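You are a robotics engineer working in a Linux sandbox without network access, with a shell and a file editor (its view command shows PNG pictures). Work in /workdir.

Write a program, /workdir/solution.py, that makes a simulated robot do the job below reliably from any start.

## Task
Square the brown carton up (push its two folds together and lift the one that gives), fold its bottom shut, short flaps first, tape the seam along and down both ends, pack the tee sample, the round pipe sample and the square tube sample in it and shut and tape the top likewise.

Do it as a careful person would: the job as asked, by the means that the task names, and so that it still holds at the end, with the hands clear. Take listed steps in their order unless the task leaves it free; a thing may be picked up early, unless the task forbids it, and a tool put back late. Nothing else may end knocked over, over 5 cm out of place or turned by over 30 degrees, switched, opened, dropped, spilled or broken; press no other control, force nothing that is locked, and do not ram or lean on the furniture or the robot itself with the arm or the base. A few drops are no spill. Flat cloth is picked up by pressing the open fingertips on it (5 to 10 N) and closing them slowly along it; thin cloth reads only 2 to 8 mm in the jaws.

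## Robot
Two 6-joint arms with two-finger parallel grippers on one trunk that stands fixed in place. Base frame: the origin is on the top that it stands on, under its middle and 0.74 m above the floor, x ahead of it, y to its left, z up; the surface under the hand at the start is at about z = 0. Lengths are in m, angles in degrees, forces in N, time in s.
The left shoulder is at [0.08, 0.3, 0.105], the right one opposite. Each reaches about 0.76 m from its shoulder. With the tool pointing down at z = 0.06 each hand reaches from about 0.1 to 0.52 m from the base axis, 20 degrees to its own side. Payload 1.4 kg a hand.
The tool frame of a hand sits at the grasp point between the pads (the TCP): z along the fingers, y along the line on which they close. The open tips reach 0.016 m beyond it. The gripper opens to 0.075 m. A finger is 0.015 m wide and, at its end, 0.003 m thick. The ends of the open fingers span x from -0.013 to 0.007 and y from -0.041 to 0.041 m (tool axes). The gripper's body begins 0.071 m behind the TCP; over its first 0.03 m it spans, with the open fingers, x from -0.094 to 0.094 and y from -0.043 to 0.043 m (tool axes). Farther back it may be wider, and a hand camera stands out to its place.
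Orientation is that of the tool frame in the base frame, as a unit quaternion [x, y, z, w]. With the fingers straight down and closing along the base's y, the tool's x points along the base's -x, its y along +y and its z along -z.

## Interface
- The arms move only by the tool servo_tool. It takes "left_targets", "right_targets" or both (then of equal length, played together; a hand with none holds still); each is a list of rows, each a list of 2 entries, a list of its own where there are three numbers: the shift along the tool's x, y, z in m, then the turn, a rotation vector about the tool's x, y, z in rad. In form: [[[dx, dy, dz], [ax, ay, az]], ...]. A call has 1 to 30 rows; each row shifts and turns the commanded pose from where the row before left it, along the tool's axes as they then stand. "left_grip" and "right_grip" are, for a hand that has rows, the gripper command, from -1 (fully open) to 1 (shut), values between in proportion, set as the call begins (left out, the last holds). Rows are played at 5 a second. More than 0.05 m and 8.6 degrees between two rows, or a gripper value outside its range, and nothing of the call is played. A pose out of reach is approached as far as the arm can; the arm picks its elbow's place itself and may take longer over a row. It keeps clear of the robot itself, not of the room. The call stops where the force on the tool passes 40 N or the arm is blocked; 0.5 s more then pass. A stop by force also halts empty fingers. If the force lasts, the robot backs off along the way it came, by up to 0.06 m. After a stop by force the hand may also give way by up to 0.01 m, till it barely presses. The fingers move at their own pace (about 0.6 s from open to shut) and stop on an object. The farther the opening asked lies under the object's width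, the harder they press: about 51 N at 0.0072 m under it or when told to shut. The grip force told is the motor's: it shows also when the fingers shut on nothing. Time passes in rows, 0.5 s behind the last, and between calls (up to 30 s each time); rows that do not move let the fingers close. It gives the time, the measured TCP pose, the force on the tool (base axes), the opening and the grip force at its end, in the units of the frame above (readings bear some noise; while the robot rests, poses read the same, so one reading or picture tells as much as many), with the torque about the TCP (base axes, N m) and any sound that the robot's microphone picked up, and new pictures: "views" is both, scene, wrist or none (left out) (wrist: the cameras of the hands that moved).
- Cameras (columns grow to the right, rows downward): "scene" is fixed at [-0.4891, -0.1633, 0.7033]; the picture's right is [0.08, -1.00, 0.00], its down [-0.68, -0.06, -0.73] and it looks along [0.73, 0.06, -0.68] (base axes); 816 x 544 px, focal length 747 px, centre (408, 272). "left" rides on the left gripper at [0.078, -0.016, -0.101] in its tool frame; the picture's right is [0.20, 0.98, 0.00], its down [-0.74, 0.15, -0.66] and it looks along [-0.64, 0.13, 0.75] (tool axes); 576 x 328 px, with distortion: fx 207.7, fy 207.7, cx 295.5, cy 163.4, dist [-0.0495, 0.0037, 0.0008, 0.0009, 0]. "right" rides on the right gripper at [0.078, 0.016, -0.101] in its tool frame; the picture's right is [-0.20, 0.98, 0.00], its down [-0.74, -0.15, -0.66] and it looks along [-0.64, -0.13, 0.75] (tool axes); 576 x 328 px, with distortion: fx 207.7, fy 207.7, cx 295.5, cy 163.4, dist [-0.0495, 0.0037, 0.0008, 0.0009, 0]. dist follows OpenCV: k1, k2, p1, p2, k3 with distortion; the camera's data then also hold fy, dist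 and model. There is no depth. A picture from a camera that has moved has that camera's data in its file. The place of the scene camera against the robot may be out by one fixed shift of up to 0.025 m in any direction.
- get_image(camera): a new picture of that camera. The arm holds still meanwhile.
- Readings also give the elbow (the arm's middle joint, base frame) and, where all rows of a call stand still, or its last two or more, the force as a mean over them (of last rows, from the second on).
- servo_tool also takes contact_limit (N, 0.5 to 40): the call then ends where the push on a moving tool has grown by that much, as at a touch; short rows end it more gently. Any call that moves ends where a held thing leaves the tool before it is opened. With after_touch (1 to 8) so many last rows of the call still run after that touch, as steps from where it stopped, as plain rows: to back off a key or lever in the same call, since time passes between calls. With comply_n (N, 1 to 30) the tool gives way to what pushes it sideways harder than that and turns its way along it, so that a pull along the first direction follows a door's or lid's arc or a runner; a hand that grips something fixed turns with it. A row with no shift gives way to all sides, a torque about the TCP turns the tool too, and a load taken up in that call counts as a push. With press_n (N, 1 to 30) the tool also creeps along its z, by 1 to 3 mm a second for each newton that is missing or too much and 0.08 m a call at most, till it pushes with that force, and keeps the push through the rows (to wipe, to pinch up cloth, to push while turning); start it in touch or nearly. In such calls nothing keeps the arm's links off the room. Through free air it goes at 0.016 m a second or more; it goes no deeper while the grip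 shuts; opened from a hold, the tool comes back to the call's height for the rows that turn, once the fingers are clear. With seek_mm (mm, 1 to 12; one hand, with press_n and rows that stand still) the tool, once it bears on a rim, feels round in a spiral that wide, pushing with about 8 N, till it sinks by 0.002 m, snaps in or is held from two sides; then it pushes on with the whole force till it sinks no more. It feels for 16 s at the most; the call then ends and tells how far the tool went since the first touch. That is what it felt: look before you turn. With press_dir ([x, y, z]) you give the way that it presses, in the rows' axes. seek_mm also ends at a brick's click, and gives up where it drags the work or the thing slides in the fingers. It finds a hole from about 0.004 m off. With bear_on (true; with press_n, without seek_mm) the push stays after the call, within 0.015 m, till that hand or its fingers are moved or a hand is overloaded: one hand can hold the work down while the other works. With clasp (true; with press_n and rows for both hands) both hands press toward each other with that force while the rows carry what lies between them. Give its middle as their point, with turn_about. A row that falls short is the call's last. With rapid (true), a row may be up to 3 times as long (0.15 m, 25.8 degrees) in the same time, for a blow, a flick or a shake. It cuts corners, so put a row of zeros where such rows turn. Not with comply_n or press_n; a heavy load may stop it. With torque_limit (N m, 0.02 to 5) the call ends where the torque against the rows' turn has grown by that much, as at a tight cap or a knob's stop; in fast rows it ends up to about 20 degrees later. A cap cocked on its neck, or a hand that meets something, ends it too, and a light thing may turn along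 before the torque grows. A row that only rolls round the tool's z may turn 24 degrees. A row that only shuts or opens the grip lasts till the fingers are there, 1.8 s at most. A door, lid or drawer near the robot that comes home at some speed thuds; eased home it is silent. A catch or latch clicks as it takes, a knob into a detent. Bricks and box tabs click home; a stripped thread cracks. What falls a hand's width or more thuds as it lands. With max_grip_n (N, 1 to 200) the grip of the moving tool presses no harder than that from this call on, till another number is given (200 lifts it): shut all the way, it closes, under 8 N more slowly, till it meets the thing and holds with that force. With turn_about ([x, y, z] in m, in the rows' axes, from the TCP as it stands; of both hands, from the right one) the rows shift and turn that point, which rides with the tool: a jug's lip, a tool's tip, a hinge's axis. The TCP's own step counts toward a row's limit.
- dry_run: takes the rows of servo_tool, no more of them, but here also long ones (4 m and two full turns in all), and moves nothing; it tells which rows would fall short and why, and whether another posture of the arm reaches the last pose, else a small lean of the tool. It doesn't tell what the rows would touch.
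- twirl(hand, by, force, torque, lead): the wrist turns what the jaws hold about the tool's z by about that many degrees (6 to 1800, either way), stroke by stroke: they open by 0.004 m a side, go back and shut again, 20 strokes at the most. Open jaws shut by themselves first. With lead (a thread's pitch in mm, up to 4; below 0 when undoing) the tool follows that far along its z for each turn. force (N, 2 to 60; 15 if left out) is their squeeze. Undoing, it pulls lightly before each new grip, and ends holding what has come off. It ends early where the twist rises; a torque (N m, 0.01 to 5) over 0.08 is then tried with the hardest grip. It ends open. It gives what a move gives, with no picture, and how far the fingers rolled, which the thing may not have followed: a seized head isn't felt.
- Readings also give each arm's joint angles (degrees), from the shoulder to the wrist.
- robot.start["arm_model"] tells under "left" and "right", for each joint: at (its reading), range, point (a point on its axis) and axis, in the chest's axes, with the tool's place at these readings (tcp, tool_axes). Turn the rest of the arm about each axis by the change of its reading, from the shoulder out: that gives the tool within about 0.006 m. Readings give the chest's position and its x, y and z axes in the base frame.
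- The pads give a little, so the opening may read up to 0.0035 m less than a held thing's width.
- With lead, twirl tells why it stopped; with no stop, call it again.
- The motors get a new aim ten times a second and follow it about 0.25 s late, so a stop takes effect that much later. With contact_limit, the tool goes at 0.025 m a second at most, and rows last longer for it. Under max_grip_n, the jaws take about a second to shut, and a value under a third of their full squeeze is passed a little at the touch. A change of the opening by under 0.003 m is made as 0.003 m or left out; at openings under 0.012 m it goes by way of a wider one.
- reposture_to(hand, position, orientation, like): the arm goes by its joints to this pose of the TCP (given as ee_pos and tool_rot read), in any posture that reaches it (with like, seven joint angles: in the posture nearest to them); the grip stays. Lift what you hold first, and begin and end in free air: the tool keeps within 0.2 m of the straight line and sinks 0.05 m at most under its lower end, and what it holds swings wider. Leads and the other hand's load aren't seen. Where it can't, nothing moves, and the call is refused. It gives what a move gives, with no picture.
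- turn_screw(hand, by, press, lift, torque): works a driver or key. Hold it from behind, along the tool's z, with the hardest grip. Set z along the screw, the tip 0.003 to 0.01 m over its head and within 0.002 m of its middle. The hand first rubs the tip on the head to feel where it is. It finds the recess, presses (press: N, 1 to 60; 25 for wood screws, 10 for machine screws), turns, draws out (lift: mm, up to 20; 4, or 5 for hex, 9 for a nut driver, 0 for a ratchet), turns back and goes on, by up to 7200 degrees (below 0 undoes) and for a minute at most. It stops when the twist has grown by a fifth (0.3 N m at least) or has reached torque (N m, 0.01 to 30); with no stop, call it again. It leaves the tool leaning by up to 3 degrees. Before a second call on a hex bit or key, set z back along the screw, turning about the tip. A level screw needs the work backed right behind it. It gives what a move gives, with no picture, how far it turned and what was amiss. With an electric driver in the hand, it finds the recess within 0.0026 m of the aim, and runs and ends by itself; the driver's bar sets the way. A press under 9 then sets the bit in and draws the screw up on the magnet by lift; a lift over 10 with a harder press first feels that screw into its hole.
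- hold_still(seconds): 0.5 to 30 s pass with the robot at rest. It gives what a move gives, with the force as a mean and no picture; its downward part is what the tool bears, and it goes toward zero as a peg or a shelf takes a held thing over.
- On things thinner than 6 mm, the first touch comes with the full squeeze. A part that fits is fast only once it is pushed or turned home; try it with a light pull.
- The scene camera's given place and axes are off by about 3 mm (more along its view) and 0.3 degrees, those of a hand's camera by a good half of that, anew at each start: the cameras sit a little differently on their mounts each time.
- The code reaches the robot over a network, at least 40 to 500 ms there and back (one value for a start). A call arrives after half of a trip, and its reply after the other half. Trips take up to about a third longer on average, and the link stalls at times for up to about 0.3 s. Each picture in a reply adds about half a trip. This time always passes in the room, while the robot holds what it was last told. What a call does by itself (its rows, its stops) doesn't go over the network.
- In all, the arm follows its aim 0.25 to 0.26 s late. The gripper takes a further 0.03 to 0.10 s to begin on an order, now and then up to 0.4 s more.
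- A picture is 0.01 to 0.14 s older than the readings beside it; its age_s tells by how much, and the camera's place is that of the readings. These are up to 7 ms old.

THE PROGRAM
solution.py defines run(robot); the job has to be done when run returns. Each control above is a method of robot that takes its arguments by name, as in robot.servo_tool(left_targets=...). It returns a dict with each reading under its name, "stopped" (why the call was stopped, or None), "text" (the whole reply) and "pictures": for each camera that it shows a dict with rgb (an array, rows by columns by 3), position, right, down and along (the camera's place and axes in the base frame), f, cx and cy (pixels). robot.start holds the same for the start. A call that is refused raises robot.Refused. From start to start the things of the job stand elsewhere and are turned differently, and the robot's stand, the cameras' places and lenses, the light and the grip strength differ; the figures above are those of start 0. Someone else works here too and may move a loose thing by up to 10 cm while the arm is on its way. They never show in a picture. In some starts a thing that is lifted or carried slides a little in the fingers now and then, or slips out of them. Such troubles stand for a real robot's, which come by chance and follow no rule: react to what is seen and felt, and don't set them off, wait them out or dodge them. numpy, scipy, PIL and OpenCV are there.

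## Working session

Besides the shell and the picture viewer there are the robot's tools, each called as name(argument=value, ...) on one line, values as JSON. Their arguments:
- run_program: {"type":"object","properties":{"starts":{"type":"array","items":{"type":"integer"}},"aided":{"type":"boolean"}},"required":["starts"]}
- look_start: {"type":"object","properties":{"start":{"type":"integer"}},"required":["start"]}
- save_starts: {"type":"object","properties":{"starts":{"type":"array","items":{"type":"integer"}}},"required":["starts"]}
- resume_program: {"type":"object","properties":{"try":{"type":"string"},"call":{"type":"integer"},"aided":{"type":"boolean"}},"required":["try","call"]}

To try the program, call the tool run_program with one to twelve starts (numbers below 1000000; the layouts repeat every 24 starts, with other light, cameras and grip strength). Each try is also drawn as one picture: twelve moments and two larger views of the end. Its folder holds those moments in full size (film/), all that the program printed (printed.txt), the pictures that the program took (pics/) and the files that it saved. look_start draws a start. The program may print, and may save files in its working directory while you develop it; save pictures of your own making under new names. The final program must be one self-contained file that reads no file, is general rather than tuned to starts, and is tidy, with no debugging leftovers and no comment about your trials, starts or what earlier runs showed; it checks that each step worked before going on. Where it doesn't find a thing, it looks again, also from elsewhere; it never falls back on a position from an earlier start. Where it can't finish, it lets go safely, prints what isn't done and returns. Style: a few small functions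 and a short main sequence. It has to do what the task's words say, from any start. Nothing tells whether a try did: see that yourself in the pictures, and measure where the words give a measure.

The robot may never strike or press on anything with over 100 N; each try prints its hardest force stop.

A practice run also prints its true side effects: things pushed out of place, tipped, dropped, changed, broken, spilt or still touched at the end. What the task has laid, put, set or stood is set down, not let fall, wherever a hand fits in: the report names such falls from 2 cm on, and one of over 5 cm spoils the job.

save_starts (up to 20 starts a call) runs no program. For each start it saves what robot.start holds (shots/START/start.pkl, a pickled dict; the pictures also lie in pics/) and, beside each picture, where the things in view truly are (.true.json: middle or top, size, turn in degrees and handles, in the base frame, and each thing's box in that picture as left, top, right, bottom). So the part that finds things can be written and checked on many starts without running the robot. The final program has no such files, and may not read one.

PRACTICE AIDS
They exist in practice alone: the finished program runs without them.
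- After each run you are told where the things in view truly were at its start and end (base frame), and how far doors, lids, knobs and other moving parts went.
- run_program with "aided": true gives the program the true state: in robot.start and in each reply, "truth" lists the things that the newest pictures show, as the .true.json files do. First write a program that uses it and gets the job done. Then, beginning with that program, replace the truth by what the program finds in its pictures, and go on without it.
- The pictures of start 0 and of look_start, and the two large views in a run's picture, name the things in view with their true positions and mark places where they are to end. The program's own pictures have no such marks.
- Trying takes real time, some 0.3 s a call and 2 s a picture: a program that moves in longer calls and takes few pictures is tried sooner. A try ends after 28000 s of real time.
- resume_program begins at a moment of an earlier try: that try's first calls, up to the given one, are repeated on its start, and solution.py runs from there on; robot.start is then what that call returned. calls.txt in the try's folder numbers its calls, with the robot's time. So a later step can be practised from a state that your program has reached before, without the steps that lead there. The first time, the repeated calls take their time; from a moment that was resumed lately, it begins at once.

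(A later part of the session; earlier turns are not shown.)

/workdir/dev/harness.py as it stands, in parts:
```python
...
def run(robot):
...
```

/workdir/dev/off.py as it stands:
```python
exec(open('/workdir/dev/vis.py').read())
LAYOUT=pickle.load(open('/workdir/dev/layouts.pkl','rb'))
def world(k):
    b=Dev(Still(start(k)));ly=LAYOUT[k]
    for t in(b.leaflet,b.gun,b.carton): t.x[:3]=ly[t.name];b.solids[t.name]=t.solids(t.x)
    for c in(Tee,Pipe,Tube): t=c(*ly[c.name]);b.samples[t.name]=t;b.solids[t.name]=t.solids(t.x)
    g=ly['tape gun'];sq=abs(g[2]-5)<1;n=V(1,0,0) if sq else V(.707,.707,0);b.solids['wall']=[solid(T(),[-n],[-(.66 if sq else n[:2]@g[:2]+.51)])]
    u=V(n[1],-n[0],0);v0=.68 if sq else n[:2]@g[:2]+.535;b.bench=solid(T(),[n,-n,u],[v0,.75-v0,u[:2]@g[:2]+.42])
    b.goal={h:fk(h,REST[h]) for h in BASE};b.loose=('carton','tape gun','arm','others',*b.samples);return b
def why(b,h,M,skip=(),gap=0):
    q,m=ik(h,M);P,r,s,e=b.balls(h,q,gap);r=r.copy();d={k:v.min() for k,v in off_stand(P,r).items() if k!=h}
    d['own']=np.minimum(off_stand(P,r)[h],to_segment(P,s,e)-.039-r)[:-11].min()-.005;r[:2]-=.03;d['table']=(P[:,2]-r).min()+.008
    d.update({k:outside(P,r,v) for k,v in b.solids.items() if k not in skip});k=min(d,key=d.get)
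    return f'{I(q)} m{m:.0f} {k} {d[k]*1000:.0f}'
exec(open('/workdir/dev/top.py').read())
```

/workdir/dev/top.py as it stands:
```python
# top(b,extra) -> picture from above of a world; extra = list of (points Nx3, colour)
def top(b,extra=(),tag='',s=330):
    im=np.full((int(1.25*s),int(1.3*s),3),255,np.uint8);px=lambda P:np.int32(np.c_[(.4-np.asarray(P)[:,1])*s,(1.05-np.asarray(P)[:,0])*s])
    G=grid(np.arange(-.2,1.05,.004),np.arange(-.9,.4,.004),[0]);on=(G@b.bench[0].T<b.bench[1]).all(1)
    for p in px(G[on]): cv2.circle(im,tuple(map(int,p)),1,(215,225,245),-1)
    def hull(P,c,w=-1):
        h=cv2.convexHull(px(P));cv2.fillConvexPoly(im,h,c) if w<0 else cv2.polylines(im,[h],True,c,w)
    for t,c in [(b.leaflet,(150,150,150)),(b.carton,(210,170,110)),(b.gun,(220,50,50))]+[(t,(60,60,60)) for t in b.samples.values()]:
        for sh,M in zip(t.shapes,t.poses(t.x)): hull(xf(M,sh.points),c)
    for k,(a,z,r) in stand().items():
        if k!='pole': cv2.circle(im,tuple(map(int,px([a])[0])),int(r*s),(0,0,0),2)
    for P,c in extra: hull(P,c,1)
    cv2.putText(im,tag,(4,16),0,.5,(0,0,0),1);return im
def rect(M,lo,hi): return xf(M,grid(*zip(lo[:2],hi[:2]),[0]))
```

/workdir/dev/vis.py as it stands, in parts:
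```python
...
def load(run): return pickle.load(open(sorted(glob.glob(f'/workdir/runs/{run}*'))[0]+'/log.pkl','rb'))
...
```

```bash
cd /workdir; for s in 6 4; do echo "== $s"; awk '/== s9/,0' runs/086_start$s/printed.txt | grep -v '^ *$' | grep -v "find \|dry" | cut -c1-230 | head -22; done; grep -h "== s" runs/086_start6/printed.txt | cut -c1-40 | tr '\n' ' '
```

```text
== 6
== s9 @900 t1357 W87.4 B90/90/90/90 T1/-0/-2/1 C(323,-178,52)(-65,0,90)
#way right (23,70,6) 0.014
#stop left (0,12,0) 0.017
#way right (21,70,4) 0.014
#stop left (0,12,0) 0.017
#930 held |r p(345,-234,85) e(2,0,-3) a(0,0,0) F(0,0,6) g0 |l p(265,-62,88) e(-2,-1,-1) a(0,0,-1) F(1,0,-4) g60 W87.4 B90/90/90/90 T1/121/-1/0 C(321,-180,52)(-67,0,90)
#pins {'left': ('(0,19,-7)', 0.021), 'right': ('(136,33,-168)', 0.019)}
#946 pin |l p(269,-62,73) e(-2,1,-4) a(1,0,0) F(-5,10,0) g0 |r p(356,-303,76) e(-1,0,-1) a(0,0,0) F(4,-8,-2) g0 W87.5 B90/?/90/90 T1/72/-1/0 C(321,-181,52)(-67,0,90)
#947 pin |l p(249,-77,74) e(-1,3,-3) a(1,0,0) F(-2,8,2) g0 |r p(368,-304,77) e(-2,0,-1) a(0,1,0) F(-4,2,0) g0 W87.4 B90/?/90/90 T1/72/-1/0 C(325,-184,52)(-66,0,90)
#948 pin |l p(228,-93,73) e(0,6,-4) a(1,0,1) F(-2,11,0) g0 |r p(378,-305,77) e(-3,-1,0) a(0,1,0) F(-4,2,1) g0 W87.4 B90/?/90/90 T1/72/-1/0 C(327,-188,52)(-64,0,90)
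#pins {'left': ('(0,20,0)', 0.024), 'right': ('(137,35,-166)', 0.019)}
#964 pin |l p(270,-72,75) e(-1,1,-2) a(0,0,0) F(-4,10,-1) g0 |r p(370,-308,77) e(0,0,-1) a(0,0,0) F(4,-8,-1) g0 W87.4 B90/?/90/90 T1/72/-1/0 C(328,-189,52)(-64,0,90)
#965 pin |l p(249,-84,77) e(0,2,0) a(0,0,0) F(-3,9,-2) g0 |r p(376,-307,77) e(0,-1,-1) a(0,1,0) F(-3,2,0) g0 W87.4 B90/?/90/90 T1/72/-1/0 C(328,-189,52)(-64,0,90)
#966 pin |l p(229,-94,78) e(1,5,1) a(1,0,1) F(-2,12,0) g0 |r p(380,-306,76) e(-1,-2,-1) a(0,0,0) F(-4,1,0) g0 W87.4 B90/?/90/90 T1/72/-1/0 C(328,-189,52)(-64,0,90)
#pins {'left': ('(0,20,0)', 0.024), 'right': ('(137,34,-165)', 0.019)}
#982 pin |l p(272,-73,75) e(0,1,-3) a(0,0,0) F(-4,10,1) g0 |r p(372,-309,77) e(1,0,0) a(0,0,-1) F(5,-10,-1) g0 W87.4 B90/?/90/90 T1/72/-1/0 C(329,-191,52)(-64,0,90)
#983 pin |l p(253,-84,76) e(3,2,-1) a(0,0,0) F(-2,9,0) g0 |r p(377,-308,77) e(1,-1,0) a(-1,0,0) F(-4,1,0) g0 W87.4 B90/?/90/90 T1/72/-1/0 C(329,-191,52)(-64,0,90)
#984 pin |l p(232,-96,76) e(3,4,-1) a(0,0,1) F(-2,11,0) g0 |r p(382,-306,76) e(1,-3,-1) a(-1,0,0) F(-4,1,0) g0 W87.4 B90/?/90/90 T1/72/-1/0 C(329,-191,52)(-64,0,90)
#way left (0,62,0) 0.015
#stop right (136,24,29) 0.015
#way left (0,62,1) 0.015
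#stop right (136,25,29) 0.014
== 4
== s9 @960 t1626 W87.4 B90/90/90/90 T0/-0/-1/1 C(312,-178,52)(-61,0,90)
#way right (19,70,4) 0.014
#stop left (0,12,0) 0.017
#way right (21,70,5) 0.015
#stop left (0,12,0) 0.017
#993 held |r p(342,-234,87) e(3,-2,-2) a(-1,0,0) F(-3,1,6) g0 |l p(251,-65,89) e(1,0,0) a(0,0,0) F(1,-4,-3) g60 W87.5 B90/90/90/90 T0/123/-1/0 C(311,-179,52)(-62,0,90)
#pins {'left': ('(0,20,0)', 0.024), 'right': ('(136,33,-164)', 0.019)}
#1010 pin |l p(256,-64,78) e(1,1,1) a(0,0,0) F(-6,8,-2) g0 |r p(359,-295,77) e(0,3,0) a(0,0,0) F(4,-4,-2) g0 W87.5 B90/?/90/90 T0/74/-1/0 C(311,-179,52)(-62,0,90)
#1011 pin |l p(242,-80,77) e(0,2,0) a(0,0,0) F(-2,11,0) g0 |r p(368,-298,77) e(-3,3,0) a(1,1,0) F(-4,3,0) g0 W87.5 B90/?/90/90 T0/74/-1/0 C(314,-184,52)(-61,0,90)
#1012 pin |l p(230,-98,76) e(1,2,-1) a(1,0,1) F(-2,11,-1) g0 |r p(379,-302,75) e(-1,2,-2) a(1,1,0) F(-4,2,1) g0 W87.5 B90/?/90/90 T0/74/-1/0 C(318,-192,52)(-59,0,90)
#pins {'left': ('(0,20,0)', 0.024), 'right': ('(134,36,-163)', 0.015)}
#1026 pin |l p(256,-81,78) e(0,1,0) a(0,0,0) F(-5,7,0) g0 |r p(372,-304,77) e(-1,3,-1) a(0,0,0) F(4,-6,-2) g0 W87.5 B90/?/90/90 T0/74/-1/0 C(318,-192,52)(-59,0,90)
#1027 pin |l p(234,-95,77) e(1,2,0) a(0,0,0) F(-2,11,0) g0 |r p(375,-304,78) e(-4,1,0) a(0,1,0) F(-4,1,0) g0 W87.5 B90/?/90/90 T0/74/-1/0 C(319,-192,52)(-59,0,90)
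#1028 pin |l p(215,-108,74) e(2,6,-3) a(1,0,1) F(-1,11,0) g0 |r p(382,-300,77) e(-3,-1,-1) a(0,0,0) F(-4,1,0) g0 W87.4 B90/?/90/90 T0/74/-1/0 C(319,-192,52)(-59,0,90)
#pins {'left': ('(0,20,0)', 0.024), 'right': ('(132,33,-169)', 0.015)}
#1044 pin |l p(258,-80,75) e(1,2,-3) a(0,0,0) F(-5,7,0) g0 |r p(371,-305,78) e(-2,2,0) a(0,1,0) F(4,-8,-2) g0 W87.4 B90/?/90/90 T0/74/-1/0 C(319,-192,52)(-59,0,90)
#1045 pin |l p(234,-95,76) e(0,1,-2) a(0,0,0) F(-2,11,0) g0 |r p(376,-303,76) e(-3,2,-1) a(0,1,0) F(-4,2,0) g0 W87.4 B90/?/90/90 T0/74/-1/0 C(319,-192,52)(-59,0,90)
#1046 pin |l p(214,-108,73) e(2,5,-4) a(1,0,1) F(-1,11,0) g0 |r p(382,-301,75) e(-2,-1,-2) a(0,0,0) F(-4,1,0) g0 W87.4 B90/?/90/90 T0/74/-1/0 C(319,-192,52)(-59,0,90)
#way left (0,62,0) 0.015
#stop right (134,28,30) 0.012
#way left (0,62,1) 0.015
#stop right (133,26,28) 0.012
== s0 @28 t65 W2.0 C(177,-230,6)(-42,0,0 == s1 @85 t152 W2.0 C(178,-230,6)(-42,0, == s2 @199 t313 W92.6 T1/-0/0/0 C(245,-1 == s3 @250 t399 W88.4 T1/?/1/0 C(298,-18 == s4 @490 t795 W87.4 B96/95/53/53 T1/-0 == s5 @657 t1036 W87.4 B96/95/90/90 T1/- == s6 @678 t1072 W87.4 B93/?/90/90 T1/-0 == s7 @767 t1186 W87.4 B90/90/90/90 T1/- == s8 @813 t1248 W87.4 B90/90/90/90 T1/- == s9 @900 t1357 W87.4 B90/90/90/90 T1/- == s10 @1470 t2181 W87.4 B90/?/90/90 T95 
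```

```bash
cd /workdir; awk '/== s9/,0' runs/086_start6/printed.txt | grep -v '^ *$' | grep "held\|TROUBLE\|down\|== s\|#way\|#stop" | cut -c1-200 | awk 'NR>5' | head -50
```

```text
#930 held |r p(345,-234,85) e(2,0,-3) a(0,0,0) F(0,0,6) g0 |l p(265,-62,88) e(-2,-1,-1) a(0,0,-1) F(1,0,-4) g60 W87.4 B90/90/90/90 T1/121/-1/0 C(321,-180,52)(-67,0,90)
#way left (0,62,0) 0.015
#stop right (136,24,29) 0.015
#way left (0,62,1) 0.015
#stop right (136,25,29) 0.014
#1019 held |l p(298,-130,105) e(-4,5,8) a(0,0,0) F(-4,8,0) g0 |r p(377,-310,94) e(2,0,2) a(0,0,0) F(-1,1,-1) g0 W87.4 T107/72/-1/0 C(329,-191,52)(-64,0,90)
#way right (136,77,123) 0.015
#stop left (0,3,0) -0.004
#way right (137,77,125) 0.015
#stop left (0,3,0) -0.004
#1119 held |r p(296,-123,63) e(3,-1,-3) a(-1,-1,0) F(1,-3,3) g0 |l p(275,-77,97) e(5,0,11) a(-1,-3,1) F(2,12,22) g60 W87.4 B?/90/90/? T157/72/-1/0 C(335,-193,52)(-63,0,90)
#way right (28,70,1) 0.008
#way right (27,69,1) 0.008
#1204 down |l p(248,-34,42) e(-36,63,-80) a(19,10,0) F(-2,1,2) g0 W87.4 B?/90/90/90 T96/71/-1/0 C(335,-189,52)(-63,0,90)
#1227 held |r p(371,-264,62) e(2,3,-3) a(1,0,0) F(-3,3,2) g0 |l p(240,-22,36) e(-44,75,-86) a(22,12,0) F(0,0,2) g0 W87.4 B?/90/90/90 T95/157/-1/0 C(335,-189,52)(-62,0,90)
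#way left (0,40,0) 0.02
#stop right (92,36,80) 0.015
#way left (0,40,0) 0.02
#stop right (90,40,84) 0.015
#1316 held |l p(315,-152,117) e(3,1,1) a(0,-1,1) F(3,-4,9) g40 |r p(238,-214,98) e(-2,0,0) a(0,0,0) F(-1,0,-2) g0 W87.4 B?/90/90/90 T95/95/90/0 C(335,-189,52)(-62,0,90)
#way right (77,38,22) 0.015
#way right (75,37,23) 0.015
#1392 down |l p(333,-128,116) e(-7,6,-6) a(2,1,0) F(2,-2,17) g0 W87.4 B?/90/?/? T95/95/90/1 C(336,-191,52)(-62,0,90)
#1412 held |r p(314,-220,116) e(2,-1,2) a(0,-1,-1) F(2,-1,9) g0 |l p(334,-127,116) e(-6,7,-6) a(2,1,0) F(-1,2,16) g0 W87.4 B?/90/?/? T95/95/90/90 C(336,-191,52)(-62,0,90)
== s10 @1470 t2181 W87.4 B90/?/90/90 T95/95/53/53 C(335,-189,52)(-62,0,90)
== held @1568 t2323 W87.4 T95/?/90/90 C(341,-202,52)(-60,0,90)
TROUBLE #1658 the tape does not cover the seam []
== held @1757 t2592 W87.4 T95/?/90/90 C(339,-197,52)(-61,0,90)
TROUBLE #1852 the tape does not cover the seam []
== held @1952 t2862 W87.4 T95/?/90/90 C(341,-202,52)(-60,0,90)
```

```bash
cd /workdir; cat dev/hist.py; cat dev/pf.py; grep -v '^ *$' runs/087_start0/printed.txt | awk '/== s1/,0' | cut -c1-200 | head -50
```

```text
# hist.py RUN a b [lr] : state per call, tips in the true carton frame
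exec(open('/workdir/dev/vis.py').read())
lg=load(sys.argv[1])['log'];a,z=int(sys.argv[2]),int(sys.argv[3]);hs=[h for h in BASE if h[0] in (sys.argv[4] if len(sys.argv)>4 else 'lr')];last=None
for e in lg:
    if a<=e['n']<=z:
        b=Dev(Still(e['r']));b.fix=e['fix'];BASE.update({h:BUILT[h]+b.fix[SLOT[h]+6:][:3] for h in BASE});b._seen=e['seen'];M=cpose(b) if b._seen else None
        if M is not None and M[2,1]<-.7: M=M@T(axes=rx(90))
        elif M is not None and M[2,1]>.7: M=M@T(axes=rx(-90))
        o=''.join(f" |{h[0]} {'t'+I(xf(inv(M)@b.pose(h),END)*1000) if M is not None else I(b.pose(h)[:3,3]*1000)} e{I((np.eye(3) if M is None else M[:3,:3].T)@(b.pose(h)-e['goal'][h])[:3,3]*1000)} F{I((np.eye(3) if M is None else M[:3,:3].T)@b.force(h))} g{b.gap(h)*1000:.0f}" for h in hs)
        s=carton_state(b).replace('T1/-0/?/0','')
        k=(e['r']['time'])
        if k!=last: print(e['n'],o,s)
        last=k
exec(open('/workdir/dev/off.py').read())
for d in sorted(x for p in sys.argv[1].split(',') for x in glob.glob('/workdir/runs/'+p+'*')):
    lg=pickle.load(open(d+'/log.pkl','rb'));log=lg['log'];i=0
    while i<len(log):
        e=log[i]
        if e['push'][L] and abs(e['push'][L][0][0][2]+14)<1e-6 and not e['push'][R]:
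            v=[v for v in lg['views'] if v[0]<=e['n']][-1];c=unpack(v[3]['carton']);C=c.pose;j=i
            while j<len(log) and not log[j]['push'][R] and j<i+40: j+=1
            def tipc(e,h):
                BASE.update({k:BUILT[k]+e['fix'][SLOT[k]+6:][:3] for k in BASE});r=e['r'];M=T(r[h+'_ee_pos'],Rotation.from_quat(r[h+'_tool_rot']).as_matrix())
                return xf(inv(C)@fk(h,ik(h,shift(M,BASE[h]-BUILT[h]))[0]+e['fix'][SLOT[h]:][:6]),END)*1000
            def w(e):
                class B: _seen=e['seen']
                return W(B)
            if j<len(log) and log[j]['push'][R]:
                seq=[];last=None
                for e in log[j-1:j+40]:
                    if e['r']['time']!=last and len(seq)<18 and (e['push'][R] or not seq): seq.append(e);last=e['r']['time']
                zt=min(tipc(e,R)[2] for e in log[i:j])
                print(d[-7:].split('t')[-1],seq[0]['n'],f'h{xf(inv(C)@seq[0]["goal"][R],END)[2]*1000-zt:.0f} Lz{tipc(seq[0],L)[2]:.0f}',*['%d,%d:%.0f'%(*np.round(tipc(e,R)[::2]),w(e)) for e in seq[5:6]+seq[6:16:2]+seq[-1:]])
            i=j+25
        i+=1
== s1 @80 t168 W2.0 C(156,-198,6)(-45,0,0)
#85 find carton 3v 0.92 (102,-146,-45,2,0,0,-2,-1)  err (-1,-1)(0,0)
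   dry every row is in reach
#102 find carton 3v 0.83 (245,-178,-55,2,0,0,-2,-2)  err (0,-1)(0,0)
#107 find carton 3v 0.89 (244,-179,-55,2,0,0,-1,-1)  err (-1,-2)(0,0)
#152 find carton 3v 0.94 (250,-174,-55,2,0,0,-1,-1) g3 err (0,-4)(0,0)
#157 find carton 3v 0.90 (250,-172,-54,2,1,0,-1,-1)  err (0,-2)(1,0)
#199 find carton 3v 0.94 (249,-175,-54,2,1,0,-1,-1) g3 err (0,-4)(0,0)
#204 find carton 3v 0.92 (248,-175,-54,2,1,0,-1,-1)  err (-1,-3)(0,0)
#247 find carton 3v 0.94 (250,-184,-51,2,1,0,-1,-1) g1 err (0,-4)(0,0)
#252 find carton 3v 0.93 (250,-183,-51,2,2,0,-2,-1)  err (0,-4)(0,0)
#298 find carton 3v 0.94 (251,-184,-50,2,2,0,-1,-1) g3 err (0,-4)(0,0)
#303 find carton 3v 0.92 (251,-183,-50,1,2,1,-2,-1)  err (0,-3)(0,-1)
#321 find carton 3v 0.92 (254,-182,-52,2,2,1,-2,-1)  err (0,-3)(0,0)
#326 find carton 3v 0.93 (254,-182,-52,2,2,1,-1,0)  err (-1,-3)(0,0)
#352 find carton 3v 0.93 (255,-185,-52,2,2,1,-1,0) g3 err (0,-3)(0,0)
TROUBLE #352 the carton is not square []
! reach right (-29,40,59,95,-37,-64) -7.1 4 5
#358 find carton 3v 0.76 (255,-185,-52,2,2,1,-1,-1) g0 err (-1,-3)(0,0)
#366 find carton 3v 0.94 (256,-184,-51,2,3,1,-1,-1)  err (0,-2)(0,0)
#410 find carton 3v 0.83 (257,-187,-51,41,3,1,1,0) g0 err (0,-2)(0,0)
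#416 find carton 3v 0.83 (257,-186,-51,41,2,1,2,0)  err (-1,-1)(0,0)
! reach right (-14,20,68,92,-23,-51) -4.4 2 3
TROUBLE #445 the right hand cannot reach there ['square_up:1505', 'lean_over:1492', 'nudge:648', 'move:642', 'play:2370', 'play:619', 'aims:608']
! reach right (-6,7,73,97,-23,-42) -8.8 4 5
#451 find carton 3v 0.75 (274,-205,-50,82,2,1,2,-1) g4 err (0,-1)(0,0)
TROUBLE #455 the right hand cannot reach there ['square_up:1505', 'lean_over:1466', 'approach:1234', 'bring:1197', 'travel:782']
#462 find carton 3v 0.82 (274,-204,-50,82,2,1,3,-1) g0 err (1,-1)(0,0)
TROUBLE #466 the right hand cannot reach there ['square_up:1505', 'lean_over:1466', 'approach:1234', 'bring:1197', 'travel:782']
ENOUGH
== end @466 t721 W82.7 T4/-0/?/-1 C(280,-211,78)(-50,0,0)
```

```bash
cd /workdir; python3 dev/hist.py 087_start0 411 445 | cut -c1-150; grep -n "find carton" runs/087_start4/printed.txt | sed -n '4,12p' | cut -c1-100
```

```text
411  |l t(-182,-1,-28) e(-3,1,-4) F(-7,4,-1) g0 |r t(235,-3,23) e(-1,2,-4) F(-8,-2,-4) g0 W41.4 T3/-0/-0/? C(293,-228,54)(-51,0,0)
412  |l t(-182,-1,-28) e(-3,1,-4) F(-7,3,-1) g0 |r t(230,35,74) e(-1,2,-4) F(1,-1,-4) g0 W41.4 T3/-0/-0/0 C(293,-228,54)(-51,0,0)
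413  |l t(-182,-1,-27) e(-2,1,-3) F(-7,3,-1) g0 |r t(146,-1,79) e(0,0,-1) F(-7,-6,-6) g75 W41.4 T3/-0/-0/0 C(293,-228,54)(-51,0,0)
417  |l t(-176,-1,-45) e(-2,0,-3) F(-1,-1,3) g0 |r t(146,-1,80) e(-1,0,-1) F(-8,-5,-6) g75 W41.4 T3/-0/?/0 C(293,-228,54)(-51,0,0)
418  |l t(-174,-2,-47) e(0,0,-1) F(1,-1,5) g0 |r t(146,-1,80) e(-1,0,-1) F(-7,-6,-5) g75 W41.4 T3/-0/?/0 C(293,-228,54)(-51,0,0)
419  |l t(-177,-2,-50) e(0,-1,-3) F(-3,-1,5) g0 |r t(143,-1,82) e(-1,0,-1) F(-7,-5,-6) g75 W39.2 T2/-0/?/0 C(295,-231,51)(-50,0,0)
420  |l t(-177,-2,-50) e(-2,-1,1) F(-3,0,6) g0 |r t(143,-1,82) e(-1,0,-1) F(-7,-5,-5) g75 W39.2 T2/-0/?/0 C(295,-231,51)(-50,0,0)
421  |l t(-177,-2,-50) e(-3,-1,5) F(-6,0,9) g0 |r t(143,-1,82) e(-1,1,-1) F(-6,-5,-5) g75 W39.2 T2/-0/?/0 C(295,-231,51)(-50,0,0)
422  |l t(-177,-1,-51) e(0,1,-1) F(-5,0,11) g0 |r t(143,-1,82) e(-1,1,-1) F(-7,-5,-5) g75 W39.2 T2/-0/?/0 C(295,-231,51)(-50,0,0)
423  |l t(-177,-1,-51) e(0,1,-1) F(-4,0,10) g0 |r t(137,-2,47) e(-2,-1,-4) F(9,3,3) g75 W39.2 T2/-0/?/0 C(295,-231,51)(-50,0,0)
424  |l t(-177,-1,-51) e(0,1,-1) F(-5,-1,12) g0 |r t(140,-2,49) e(1,-1,-3) F(-1,1,-4) g75 W39.2 T2/-0/?/0 C(295,-231,51)(-50,0,0)
425  |l t(-177,-1,-51) e(0,1,-1) F(-4,0,11) g0 |r t(141,0,52) e(1,2,0) F(0,-1,-4) g75 W39.2 T2/-0/?/0 C(295,-231,51)(-50,0,0)
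426  |l t(-177,-1,-51) e(0,1,-1) F(-3,0,11) g0 |r t(141,0,52) e(1,2,1) F(7,4,2) g75 W39.2 T2/-0/?/0 C(295,-231,51)(-50,0,0)
427  |l t(-169,-1,-57) e(0,1,-1) F(-4,0,11) g0 |r t(124,-4,59) e(-2,-2,4) F(9,3,5) g75 W44.9 T2/-0/?/0 C(291,-225,57)(-50,0,0)
428  |l t(-160,-1,-65) e(0,1,-1) F(-4,1,11) g0 |r t(114,-4,67) e(-2,-1,5) F(9,3,4) g75 W54.5 T2/-0/?/0 C(285,-218,65)(-50,0,0)
429  |l t(-142,-1,-76) e(0,1,-1) F(-4,1,11) g0 |r t(96,-4,76) e(-3,-1,6) F(8,2,5) g75 W70.5 T2/-0/?/0 C(275,-204,75)(-50,0,0)
430  |l t(-131,-1,-80) e(0,1,-1) F(-4,1,11) g0 |r t(84,-3,77) e(2,0,6) F(9,2,9) g75 W80.0 T8/-0/?/0 C(267,-196,79)(-50,1,0)
431  |l t(-131,-1,-79) e(0,1,-1) F(-3,1,11) g0 |r t(84,-4,73) e(17,-1,2) F(7,0,10) g75 W79.7 T7/-0/?/0 C(268,-196,78)(-50,0,0)
432  |l t(-138,-1,-76) e(0,1,-1) F(-3,0,11) g0 |r t(91,-4,68) e(37,0,-5) F(9,0,15) g75 W74.6 T5/-0/?/0 C(271,-200,76)(-50,0,0)
433  |l t(-158,-4,-57) e(0,-2,-2) F(5,0,1) g0 |r t(90,-4,68) e(37,0,-5) F(8,1,16) g75 W74.6 T5/-0/?/0 C(271,-200,76)(-50,0,0)
435  |l t(-188,-5,-59) e(-1,0,-4) F(7,1,0) g0 |r t(90,-4,68) e(37,0,-5) F(8,-2,15) g75 W74.6 T5/-0/?/0 C(271,-200,76)(-50,0,0)
437  |l t(-287,55,254) e(1,0,0) F(0,2,-3) g0 |r t(91,-4,69) e(37,0,-5) F(7,-1,15) g75 W74.4 T5/-0/?/0 C(271,-200,76)(-50,0,0)
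438  |l t(-275,54,253) e(1,0,0) F(-1,2,-3) g0 |r t(80,-4,70) e(34,0,2) F(6,-2,19) g75 W83.7 T5/-0/?/0 C(263,-190,78)(-50,0,0)
439  |l t(-255,54,253) e(1,0,0) F(1,1,-4) g0 |r t(60,-3,71) e(24,-1,13) F(2,-2,18) g75 W98.8 T5/-0/?/0 C(251,-175,78)(-50,0,0)
440  |l t(-241,56,275) e(1,0,0) F(0,1,-4) g0 |r t(21,-4,60) e(1,-3,1) F(2,1,6) g75 W135.0 T4/-0/?/-1 C(241,-165,57)(-50,0,0)
441  |l t(-241,56,275) e(1,0,1) F(1,1,-4) g0 |r t(19,1,57) e(8,2,13) F(4,-1,14) g75 W135.0 T4/-0/?/-1 C(241,-165,57)(-50,0,0)
442  |l t(-241,56,276) e(1,-1,1) F(0,1,-4) g0 |r t(19,2,57) e(8,2,13) F(3,-1,15) g75 W135.0 T4/-0/?/-1 C(241,-165,57)(-50,0,0)
443  |l t(-241,56,277) e(1,-1,2) F(0,1,-3) g0 |r t(19,2,57) e(8,2,13) F(3,-1,15) g75 W135.0 T4/-0/?/-1 C(241,-165,57)(-50,0,0)
444  |l t(-296,55,254) e(1,-1,2) F(-1,0,-3) g0 |r t(79,1,79) e(1,4,6) F(-5,-3,0) g75 W86.5 T4/-0/?/-1 C(276,-207,79)(-50,0,0)
445  |l t(-301,55,256) e(1,-1,2) F(0,1,-2) g0 |r t(84,0,79) e(0,4,-2) F(-6,-4,-5) g75 W82.6 T4/-0/?/-1 C(280,-211,78)(-50,0,0)
39:#118 find carton 3v 0.93 (103,-147,-45,2,0,1,-1,-1)  err (0,-2)(0,0)
40:#136 find carton 3v 0.93 (240,-177,-56,2,0,1,-1,-1)  err (0,-2)(0,0)
41:#141 find carton 3v 0.94 (239,-178,-56,3,1,1,-1,0)  err (-1,-3)(0,1)
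42:#187 find carton 3v 0.83 (247,-177,-59,40,0,1,0,1) g0 err (0,-3)(0,0)
43:#193 find carton 3v 0.90 (247,-175,-59,39,0,1,0,0)  err (0,-1)(0,-1)
44:#222 find carton 3v 0.89 (247,-168,-61,93,1,1,3,0) g1 err (2,-1)(0,0)
47:#229 find carton 3v 0.88 (245,-170,-61,93,1,0,3,-1)  err (0,-3)(0,0)
51:#242 find carton 3v 0.87 (316,-253,-99,91,0,-1,2,-2)  err (1,-2)(0,0)
52:#250 find carton 3v 0.77 (312,-249,-99,90,0,-1,3,-3)  err (-2,2)(1,-1)
```

```bash
cd /workdir; python3 dev/hist.py 087_start4 199 219 r | cut -c1-120; for s in 13 2 6 19 1 9 16; do echo "-- $s"; python3 - <<EOF
import pickle,subprocess
import numpy as np
exec(open('/workdir/dev/off.py').read())
lg=pickle.load(open('runs/087_start$s/log.pkl','rb'))['log']
ns=[e['n'] for e in lg if len(e['push'][R])==2 and abs(e['push'][R][1][0][2]+19)<1e-6]
n=ns[0]
o=subprocess.run(['python3','dev/hist.py','087_start$s',str(n-3),str(n),'r'],capture_output=True,text=True).stdout
print('\n'.join(l[:75] for l in o.strip().split('\n')))
EOF
done
```

```text
199  |r t(149,1,81) e(0,2,2) F(-5,-6,-4) g75 W39.9  C(276,-224,52)(-59,0,0)
200  |r t(149,1,81) e(0,2,2) F(-5,-5,-4) g75 W39.9  C(276,-224,52)(-59,0,0)
201  |r t(144,1,46) e(-1,0,-1) F(7,4,3) g75 W39.9  C(276,-224,52)(-59,0,0)
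202  |r t(127,-2,51) e(-4,-3,0) F(7,4,2) g75 W44.1  C(272,-219,56)(-59,0,0)
203  |r t(112,-3,58) e(-9,-5,-1) F(2,-1,-5) g75 W57.8  C(265,-208,67)(-60,0,0)
204  |r t(95,-3,67) e(-10,-4,0) F(6,3,4) g75 W72.7  C(257,-192,77)(-60,0,0)
205  |r t(85,-3,67) e(-5,-7,-3) F(7,2,6) g75 W82.7 T8/-0/?/0 C(249,-182,79)(-61,0,0)
206  |r t(79,-3,67) e(1,-8,-4) F(11,0,12) g75 W87.3 T14/-0/?/0 C(245,-178,79)(-62,0,0)
207  |r t(78,-3,66) e(6,-9,-5) F(11,-1,21) g75 W89.7 T18/-0/?/0 C(243,-176,79)(-62,0,0)
208  |r t(76,-4,66) e(1,-10,-5) F(5,2,19) g75 W92.3 T4/-0/?/0 C(242,-172,79)(-62,0,0)
209  |r t(76,-4,66) e(0,-9,-5) F(6,2,18) g75 W92.7 T4/-0/?/0 C(241,-172,78)(-62,0,0)
210  |r t(76,-4,66) e(-1,-9,-5) F(3,1,19) g75 W92.8 T4/-0/?/0 C(241,-172,78)(-62,0,0)
211  |r t(67,-4,65) e(0,-9,-4) F(1,1,18) g75 W101.6 T4/-0/?/0 C(236,-162,77)(-62,0,0)
212  |r t(55,-4,59) e(-2,-7,-5) F(1,4,9) g75 W116.3 T4/-0/?/0 C(227,-146,71)(-62,0,0)
213  |r t(44,-4,50) e(-1,-6,-4) F(1,3,6) g75 W130.7 T4/-0/?/-1 C(220,-132,61)(-62,0,0)
214  |r t(41,-4,46) e(2,-6,3) F(5,1,11) g75 W135.0 T4/-0/?/-1 C(218,-128,57)(-62,0,0)
215  |r t(41,-4,46) e(2,-5,3) F(5,2,11) g75 W135.0 T4/-0/?/-1 C(218,-128,57)(-62,0,0)
216  |r t(42,-4,46) e(1,-5,3) F(4,1,11) g75 W135.0 T4/-0/?/-1 C(218,-127,57)(-62,0,0)
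217  |r t(118,3,73) e(0,1,0) F(-4,-3,-5) g75 W92.7 T4/-0/?/-1 C(242,-164,79)(-61,0,0)
218  |r t(131,5,82) e(1,3,1) F(-4,-4,-5) g75 W92.7 T4/-0/?/-1 C(242,-164,79)(-61,0,0)
219  |r t(215,7,79) e(1,1,-2) F(-5,-4,-6) g75 W92.7 T4/-0/?/-1 C(242,-164,79)(-61,0,0)
-- 13
215  |r t(91,-8,66) e(-10,-9,2) F(8,3,4) g75 W73.9 T3/-0/?/0 C(264,-204,79)
216  |r t(82,-7,67) e(-2,-6,-1) F(9,3,5) g75 W83.1 T9/-0/?/0 C(258,-195,79)
217  |r t(77,-6,67) e(3,-10,-4) F(11,2,12) g75 W88.4 T16/-0/?/0 C(252,-191,
218  |r t(75,-7,67) e(9,-11,-4) F(14,0,20) g75 W90.6 T19/-0/?/0 C(250,-190,
-- 2
258  |r t(93,-8,64) e(-9,-6,0) F(7,4,2) g75 W73.6 T3/-0/?/0 C(259,-200,79)(
259  |r t(85,-8,65) e(-2,-5,-2) F(8,2,5) g75 W82.8 T8/-0/?/0 C(253,-191,80)
260  |r t(80,-8,67) e(7,-6,-4) F(9,2,10) g75 W86.7 T13/-0/?/0 C(250,-188,78
261  |r t(82,-8,68) e(17,-7,-3) F(8,0,20) g75 W86.9 T13/-0/?/0 C(250,-188,7
-- 6
332  |r t(92,-5,64) e(-11,-4,-1) F(7,3,3) g75 W74.7  C(273,-204,78)(-60,-1,
333  |r t(83,-5,65) e(-5,-8,-3) F(8,3,6) g75 W84.1 T7/-0/?/0 C(265,-195,79)
334  |r t(79,-4,66) e(4,-8,-5) F(8,1,11) g75 W87.8 T12/-0/?/0 C(262,-192,79
335  |r t(79,-5,66) e(12,-8,-4) F(8,-1,21) g75 W88.7 T13/-0/?/0 C(262,-191,
-- 19
329  |r t(97,-9,64) e(-10,-6,3) F(6,4,5) g75 W72.5 T1/-0/1/0 C(272,-200,80)
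330  |r t(88,-9,64) e(-1,-6,-1) F(9,3,4) g75 W81.5 T7/-0/1/0 C(265,-191,81)
331  |r t(82,-8,65) e(4,-10,-4) F(13,1,11) g75 W86.6 T13/-0/1/0 C(260,-188,
332  |r t(79,-9,64) e(7,-13,-7) F(13,-1,20) g75 W90.8 T19/-0/1/0 C(256,-185
-- 1
333  |r t(98,0,76) e(-4,0,7) F(8,2,6) g75 W72.4  C(259,-208,76)(-53,0,0)
334  |r t(89,2,77) e(5,1,6) F(8,1,9) g75 W80.2 T5/-0/?/0 C(254,-200,78)(-54
335  |r t(88,1,73) e(20,1,1) F(8,1,10) g75 W79.9 T5/-0/?/0 C(254,-200,78)(-
336  |r t(92,1,70) e(35,1,-3) F(8,0,17) g75 W77.0  C(256,-203,77)(-54,0,0)
-- 9
273  |r t(97,-3,74) e(-2,0,5) F(8,3,6) g75 W71.3  C(262,-200,75)(-60,0,0)
274  |r t(88,-2,75) e(6,1,5) F(9,1,8) g75 W79.6 T6/-0/?/0 C(257,-192,78)(-6
275  |r t(87,-2,72) e(22,1,0) F(7,1,13) g75 W79.3 T6/-0/?/0 C(257,-192,78)(
276  |r t(91,-2,68) e(37,1,-5) F(9,0,19) g75 W76.1 T2/-0/?/0 C(259,-195,77)
-- 16
234  |r t(92,7,74) e(-4,-1,4) F(6,2,5) g75 W71.2 T1/0/?/0 C(255,-208,75)(-6
235  |r t(81,7,76) e(2,-1,5) F(7,2,8) g75 W80.3 T5/0/?/0 C(250,-199,78)(-61
236  |r t(81,8,72) e(17,0,0) F(8,1,12) g75 W80.0 T5/0/?/0 C(250,-199,78)(-6
237  |r t(86,8,68) e(35,0,-5) F(9,1,17) g75 W75.9 T1/0/?/0 C(252,-203,76)(-
```

```bash
cd /workdir; cat src/j_bench.py
```

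```text
# ---------------------------------------------------------------- making room on the bench

FOOT = grid(np.linspace(-.21, .21, 15), (-.096, 0, .096), [.015])     # of the leaflet
HOOK = V(.153, -.052, .053)     # the rim of the gun's roller


def leaflet_room(b, M, P, radii=0):
    """How far the leaflet, at the poses M, stays from these balls."""
    return outside(xf(inv(M), P), radii, b.leaflet.solids(np.zeros(3)))


def by_edge(h, M, up, pitch, off=0):
    """Jaws on the side edge of the leaflet's face."""
    return M @ Leaflet.parts[0] @ T(V(.2 * SIDE[h], 0, up), pointing(180 * (h == R), pitch)) @ T(Z * -off)


def move_leaflet(b, need, usual, span):
    """Takes the leaflet by an edge and slides it to a pose near the usual one for which need(pose) is above 0."""
    def room(h, x, y, yaw, up, pitch):
        M = flat(x, y, yaw)
        hand = [by_edge(h, place, up, pitch, off) for place in (b.leaflet.pose, M) for off in (0, .04)]
        folded = ik(h, np.stack(np.broadcast_arrays(*hand)))[0][..., 2].max(0)
        return np.min([need(M), b.fit(h, hand, ('leaflet', 'arm'), .03) * 5 + .01, (170 - folded) / 300,
                       outside(xf(M, FOOT), 0, b.obstacles(['leaflet'])) * 5], 0)

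    def plan():
        choices = [(h, choose(lambda *x: room(h, *x), (*usual, .13, 15), (*span, .1, 13), .02)) for h in BASE]
        choice[:] = h, x = max(choices, key=lambda c: min(room(c[0], *c[1]), .015) - .03 * norm(c[1][:2] - usual[:2]))
        print('#leaflet', h, I(x * V(1000, 1000, 1, 1000, 1)), round(float(room(h, *x)), 3))
        return {h: by_edge(h, b.leaflet.pose, *x[3:], .04)}

    choice = []
    approach(b, b.leaflet, plan, {L: .03, R: .03})
    (h, x), start = choice, b.leaflet.pose
    b.move(h, by_edge(h, start, *x[3:], .035))
    b.settle(h)
    b.move(h, by_edge(h, start, *x[3:]), .01)
    b.settle(h)
    b.grip(h, 1)
    b.say('edge', h)
    if b.gap(h) > .001:
        if b.leaflet.home is None:
            b.leaflet.home = b.leaflet.x.copy()
        b.follow({h: [by_edge(h, M, *x[3:]) for M in line(start, flat(*x[:3]), .01, 1.5)]})
        b.say('slid', h)
        b.relax(h)
        b.leaflet.x = x[:3]
        note(b, b.leaflet)
    b.grip(h, jaws(.03))
    b.move(h, by_edge(h, b.leaflet.pose, *x[3:], .04), .01)
    see(b, b.leaflet, least=.45)


def rake(b, thing):
    """Draws a far sample nearer with the nose of the gun that the right hand holds; tells whether there was room."""
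    def hook(turn, lean, drawn, z):
        head = deg(np.arctan2(*(p - BASE[R])[1::-1]))
        u = rz(head + turn)[..., 0]
        behind = abs(u @ thing.pose[:3, :3]) @ thing.half + .022 - drawn
        axes = rz(head) @ ry(90 - lean) @ rx(180) @ rz(9)
        return T(p + u * behind[..., None] + Z * z, axes) @ T(-HOOK) @ inv(b.held[1])

    def room(turn, first, last, drawn):
        poses = [hook(turn, *at, z) for at in ((first, 0), (last, drawn)) for z in (.005, .07)]
        lane = p + Z * .01 + V(1, .7, .4)[:, None] * (poses[2] - poses[0])[..., None, :3, 3]
        return np.minimum(b.fit(R, poses, (thing.name, 'arm')), outside(lane, .02, b.obstacles([thing.name])))

    p = thing.pose[:3, 3]
    usual = 0, 18, 10, np.clip(distance(thing) - .5, .11, .16)
    turn, first, last, drawn = x = choose(room, usual, (35, 22, 25, .04), .015)
    print('#rake', thing.name, I(x * V(1, 1, 1, 1000)), round(float(room(*x)), 3))
    if room(*x) < -.01:
        return False
    bring(b, {R: hook(turn, first, 0, .08)})
    b.say('hover', R)
    b.move(R, hook(turn, first, 0, .04), .006)
    z = (b.touch(R, hook(turn, first, 0, 0), .025) - hook(turn, first, 0, 0))[2, 3]
    b.say(f'hook {z:.3f}', R)
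    if z < .022:
        b.play({R: line(hook(turn, first, .003, z + .002), hook(turn, last, drawn, z + .004), .006)})
        b.say('raked', R)
        step = (drawn - .02) * unit((hook(turn, 0, .1, 0) - hook(turn, 0, 0, 0))[:2, 3])
        b.solids[thing.name] = [part for t in (0, .33, .67, 1) for part in thing.solids(thing.x + V(*step * t, 0))]
        thing.x[:2] += step * .6
    b.nudge(R, Z * .07, .015)
    return True


def lane(thing):
    """The strip of the bench along which a far sample is drawn."""
    return box(flat(*thing.x[:2], deg(np.arctan2(*(thing.x[:2] - BASE[R][:2])[::-1]))), (-.2, -.07, -1), (0, .07, 1))


def draw_near(b, zone=()):
    """Rakes the samples one by one, each over a clear bench, till the right hand reaches them all."""
    for _ in range(7):
        far = out_of_reach(b)
        if not far:
            return
        lanes = [lane(thing) for thing in far]
        for thing in sorted(b.samples.values(), key=distance):
            if thing not in far and within(thing, lanes):
                with suppress(Blocked):
                    bring_closer(b, thing, [*zone, *lanes])
        pick(b, b.gun)
        check_hold(b)
        raked = next((thing for thing in far if rake(b, thing)), far[0])
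        del lanes[far.index(raked)]
        put(b, free_spot(b, b.gun.x, (.35, .35, 90), [*zone, *lanes])[0])
        for thing in far:
            if norm(thing.x[:2] - raked.x[:2]) < .2:
                inspect(b, thing)


def foreseen(b):
    """The robot as it will be when the carton stands open for packing."""
    carton = b.carton if b.carton.height == UPRIGHT else turned(b.carton.but(TAPING))[0]
    return unladen(b, carton=carton.solids(carton.x))


def bring_closer(b, thing, zone=()):
    """Sets a sample down outside the zone, if possible where it can be taken straight from above."""
    others = [other for other in (b.gun, *b.samples.values()) if other is not thing]
    if best_grasp(b, thing)[0] < 0:
        _, grasp, x = best_grasp(b, thing, skip=[other.name for other in others])
        P, radii, _, _ = b.balls(R, ik(R, thing.pose @ grasp.pose(*x))[0], grasp.opening)
        for other in others:
            set_aside(b, other, [*zone, *[box(T(p), [-r - .015] * 3, [r + .015] * 3) for p, r in zip(P, radii)]])
    pick(b, thing)
    usual, later = (.5, -.35, yaw_of(b.pose(R) @ b.held[1])), foreseen(b)
    for again in ([g.pose(*g.usual) for g in thing.grasps(True)], [inv(b.held[1])]):
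        spot, room = free_spot(b, usual, (.25, .35, 90), zone, lambda pose: np.max(
            [grasp_room(later, thing, pose @ M, .06) for M in again], 0) - .006)
        if room > 0:
            break
    put(b, spot)
    see(b, thing, least=.5)


def work_zone(b):
    """The part of the bench that the carton is going to pass over, with room for the right hand at its end."""
    def area(M, x0, x1, y0, y1):
        return box(M, (x0, y0, -1), (x1, y1, 1))

    flats = [lerp(b.carton.pose, OPENING, t) for t in (.2, .6, 1)]
    tubes = [lerp(OPENING, TIPPING, t) for t in (.5, 1)] + [FOLDING, TAPING]
    return ([area(M, -.12, .265, -.13, .13) for M in flats] + [area(OPENING, .2, .335, -.1, .06)]
            + [area(M, -.12, .12, -.13, .13) for M in tubes] + [area(M, 0, .2, -.07, .07) for M in tubes])


def distance(thing):
    return norm(thing.x[:2] - BASE[R][:2])


def out_of_reach(b):
    """The samples that lie too far off for the right hand, the nearest first."""
    return [thing for thing in sorted(b.samples.values(), key=distance)
            if distance(thing) > .53 and best_grasp(unladen(b), thing, skip=(Gun.name, *b.samples))[0] < .007]


def arm_room(b):
    """Balls that fill the arms where they come near the leaflet: at the carton, and out at the samples."""
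    hands = [(L, anchor(OPENING)), (L, on_top(b.carton.but(TAPING, height=UPRIGHT), -.035, .06, 0, -42, 45))]
    lanes = []
    for thing in b.samples.values():
        room, grasp, x = best_grasp(b, thing, skip=list(b.solids))
        if room < .007:
            lanes.append((np.linspace(BASE[R], V(*thing.x[:2], .06), 12), [.06] * 12))
        elif distance(thing) > .45:
            hands.append((R, thing.pose @ grasp.pose(*x)))
    return [np.concatenate(part) for part in zip(*[b.balls(h, ik(h, M)[0], 0)[:2] for h, M in hands], *lanes)]


def make_room(b):
    """Gets the leaflet and the small things out of the carton's way, and the samples within reach."""
    def need(M):
        return np.minimum(leaflet_room(b, M, *arms), outside(xf(M, FOOT), 0, zone) + .006)

    arms, zone = arm_room(b), work_zone(b)
    for least in (-.007, -.012, -.02):
        if need(b.leaflet.pose) < least:
            with suppress(Blocked):
                move_leaflet(b, need, b.leaflet.x, (.3, .3, 35))
    b.mark('leaflet')
    zone.append(solid(T(), [-Y], [.12]))
    draw_near(b, zone)
    set_aside(b, b.gun, zone[:-1])
    for thing in sorted(b.samples.values(), key=distance):
        if within(thing, zone[:-1]) or best_grasp(foreseen(b), thing, skip=(Gun.name, *b.samples))[0] < .002:
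            bring_closer(b, thing, zone)


def astray(thing):
    return thing.home is not None and (V(*dist(thing.pose, flat(*thing.home))) > (.035, 20)).any()


def tidy(b):
    """Puts back what was moved, first sliding the carton from the leaflet's place, and takes the hands away."""
    def room(x, y, yaw):
        C = flat(x, y, yaw)
        P = xf(C, grid(np.linspace(-.114, .114, 5), (-.08, .08), (0, .1)))
        pins = [pin_room(b, h, [C @ T(Z * .07)], usual, ('carton', 'arm', 'leaflet')) for h, usual in PINS.items()]
        return np.min([leaflet_room(b, flat(*b.leaflet.home), P) + .015, clearance(b, P, ('carton', 'leaflet'))] + pins, 0)

    for _ in range(3):
        if astray(see(b, b.gun)):
            pick(b, b.gun)
            put(b, free_spot(b, b.gun.home, (.02, .02, 12))[0])
        if astray(b.leaflet):
            slide(b, flat(*choose(room, b.carton.x[:3], (.15, .15, 35), .015)))
            corners = marks(b.carton.shapes, b.carton.poses(b.carton.x))
            move_leaflet(b, lambda M: leaflet_room(b, M, corners) + .01, b.leaflet.home, (.02, .02, 14))
    for h in BASE:
        withdraw(b, h)
    if astray(b.gun) or astray(b.leaflet):
        raise Trouble('not everything is back in its place')
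```

```bash
cd /workdir; grep -v '^ *$' runs/087_start20/printed.txt | awk '/== leaflet/,0' | grep -v "find " | cut -c1-220 | head -24; cat dev/lagq.py
```

```text
== leaflet @55 t112 W2.0 C(164,-189,6)(-43,0,0)
#grasp tee sample (-1,6,111,0) 0.012
#70 grip |r p(627,-243,29) e(2,1,4) a(0,-1,0) F(14,6,2) g5 W2.0 C(164,-189,6)(-43,0,0)
#spot tee sample (488,-561,-110) 0.012
#81 set |r p(484,-565,25) e(-1,-1,1) a(0,0,0) F(-14,5,-2) g5 W2.0 C(164,-189,6)(-43,0,0)
#91 NOT FOUND round pipe sample 3v
#94 NOT FOUND round pipe sample 3v
#grasp round pipe sample (0,-3,40,-4) 0.011
#109 grip |r p(750,-400,32) e(9,-1,6) a(0,-2,0) F(4,-1,3) g47 W2.0 C(164,-189,6)(-43,0,0)
#spot round pipe sample (379,-604,65) 0.013
#120 set |r p(380,-605,30) e(1,0,2) a(0,0,0) F(2,-3,2) g47 W2.0 C(164,-189,6)(-43,0,0)
#grasp tape gun (0,0,80,0) 0.012
#138 grip |r p(374,-469,23) e(-1,0,0) a(0,0,0) F(-1,2,-1) g22 W2.0 C(164,-189,6)(-43,0,0)
#hold 0.51 (-2,-1,1,2,-1,5)
#rake square tube sample (0,18,10,160) 0.033
#144 hover |r p(816,-336,296) e(-2,1,1) a(1,0,0) F(-22,-1,-5) g22 W2.0 C(164,-189,6)(-43,0,0)
   >>#145 ['stopped in row 7 (right hand): the arm was blocked; the commanded pose is now the measured one']
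TROUBLE #146 stopped in row 7 (right hand): the arm was blocked; the commanded pose is now the measured one ['make_room:2176', 'draw_near:2097', '<genexpr>:2097', 'rake:2066', 'move:642', 'play:2370']
#spot tape gun (402,-411,50) 0.024
   >>#150 ['stopped in row 3 (right hand): the arm was blocked; the commanded pose is now the measured one']
== leaflet @157 t287 W2.0 C(164,-189,6)(-43,0,0)
   >>#158 ['stopped in row 5 (right hand): the arm was blocked; the commanded pose is now the measured one']
TROUBLE #159 stopped in row 5 (right hand): the arm was blocked; the commanded pose is now the measured one ['make_room:2176', 'draw_near:2095', 'pick:1291', 'approach:1234', 'bring:1197', 'travel:782', 'set_out:792', 'b
#spot tape gun (402,-411,50) 0.024
# lagq.py RUN a b h: commanded minus read, per call
exec(open('/workdir/dev/vis.py').read())
lg=load(sys.argv[1])['log'];a,z=int(sys.argv[2]),int(sys.argv[3]);h={'l':L,'r':R}[sys.argv[4]];last=None
for i,e in enumerate(lg):
    if a<=e['n']<=z and e['r']['time']!=last:
        last=e['r']['time'];b=Dev(Still(e['r']));S=lg[i+1]['sent'][h] if i+1<len(lg) else e['sent'][h];M=b.reading(h)
        print(e['n'],f't{last:.0f}','p',I(M[:3,3]*1000),'cmd-read',I((S-M)[:3,3]*1000),f'{dist(S,M)[0]*1000:.0f}mm {dist(S,M)[1]:.0f}d','q',I(b.read_joints(h)),'dq',I((ik(h,S)[0]-b.read_joints(h))*10),'F',I(b.force(h)),str(e['r']['stopped'])[:30] if e['r']['stopped'] else '')
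```

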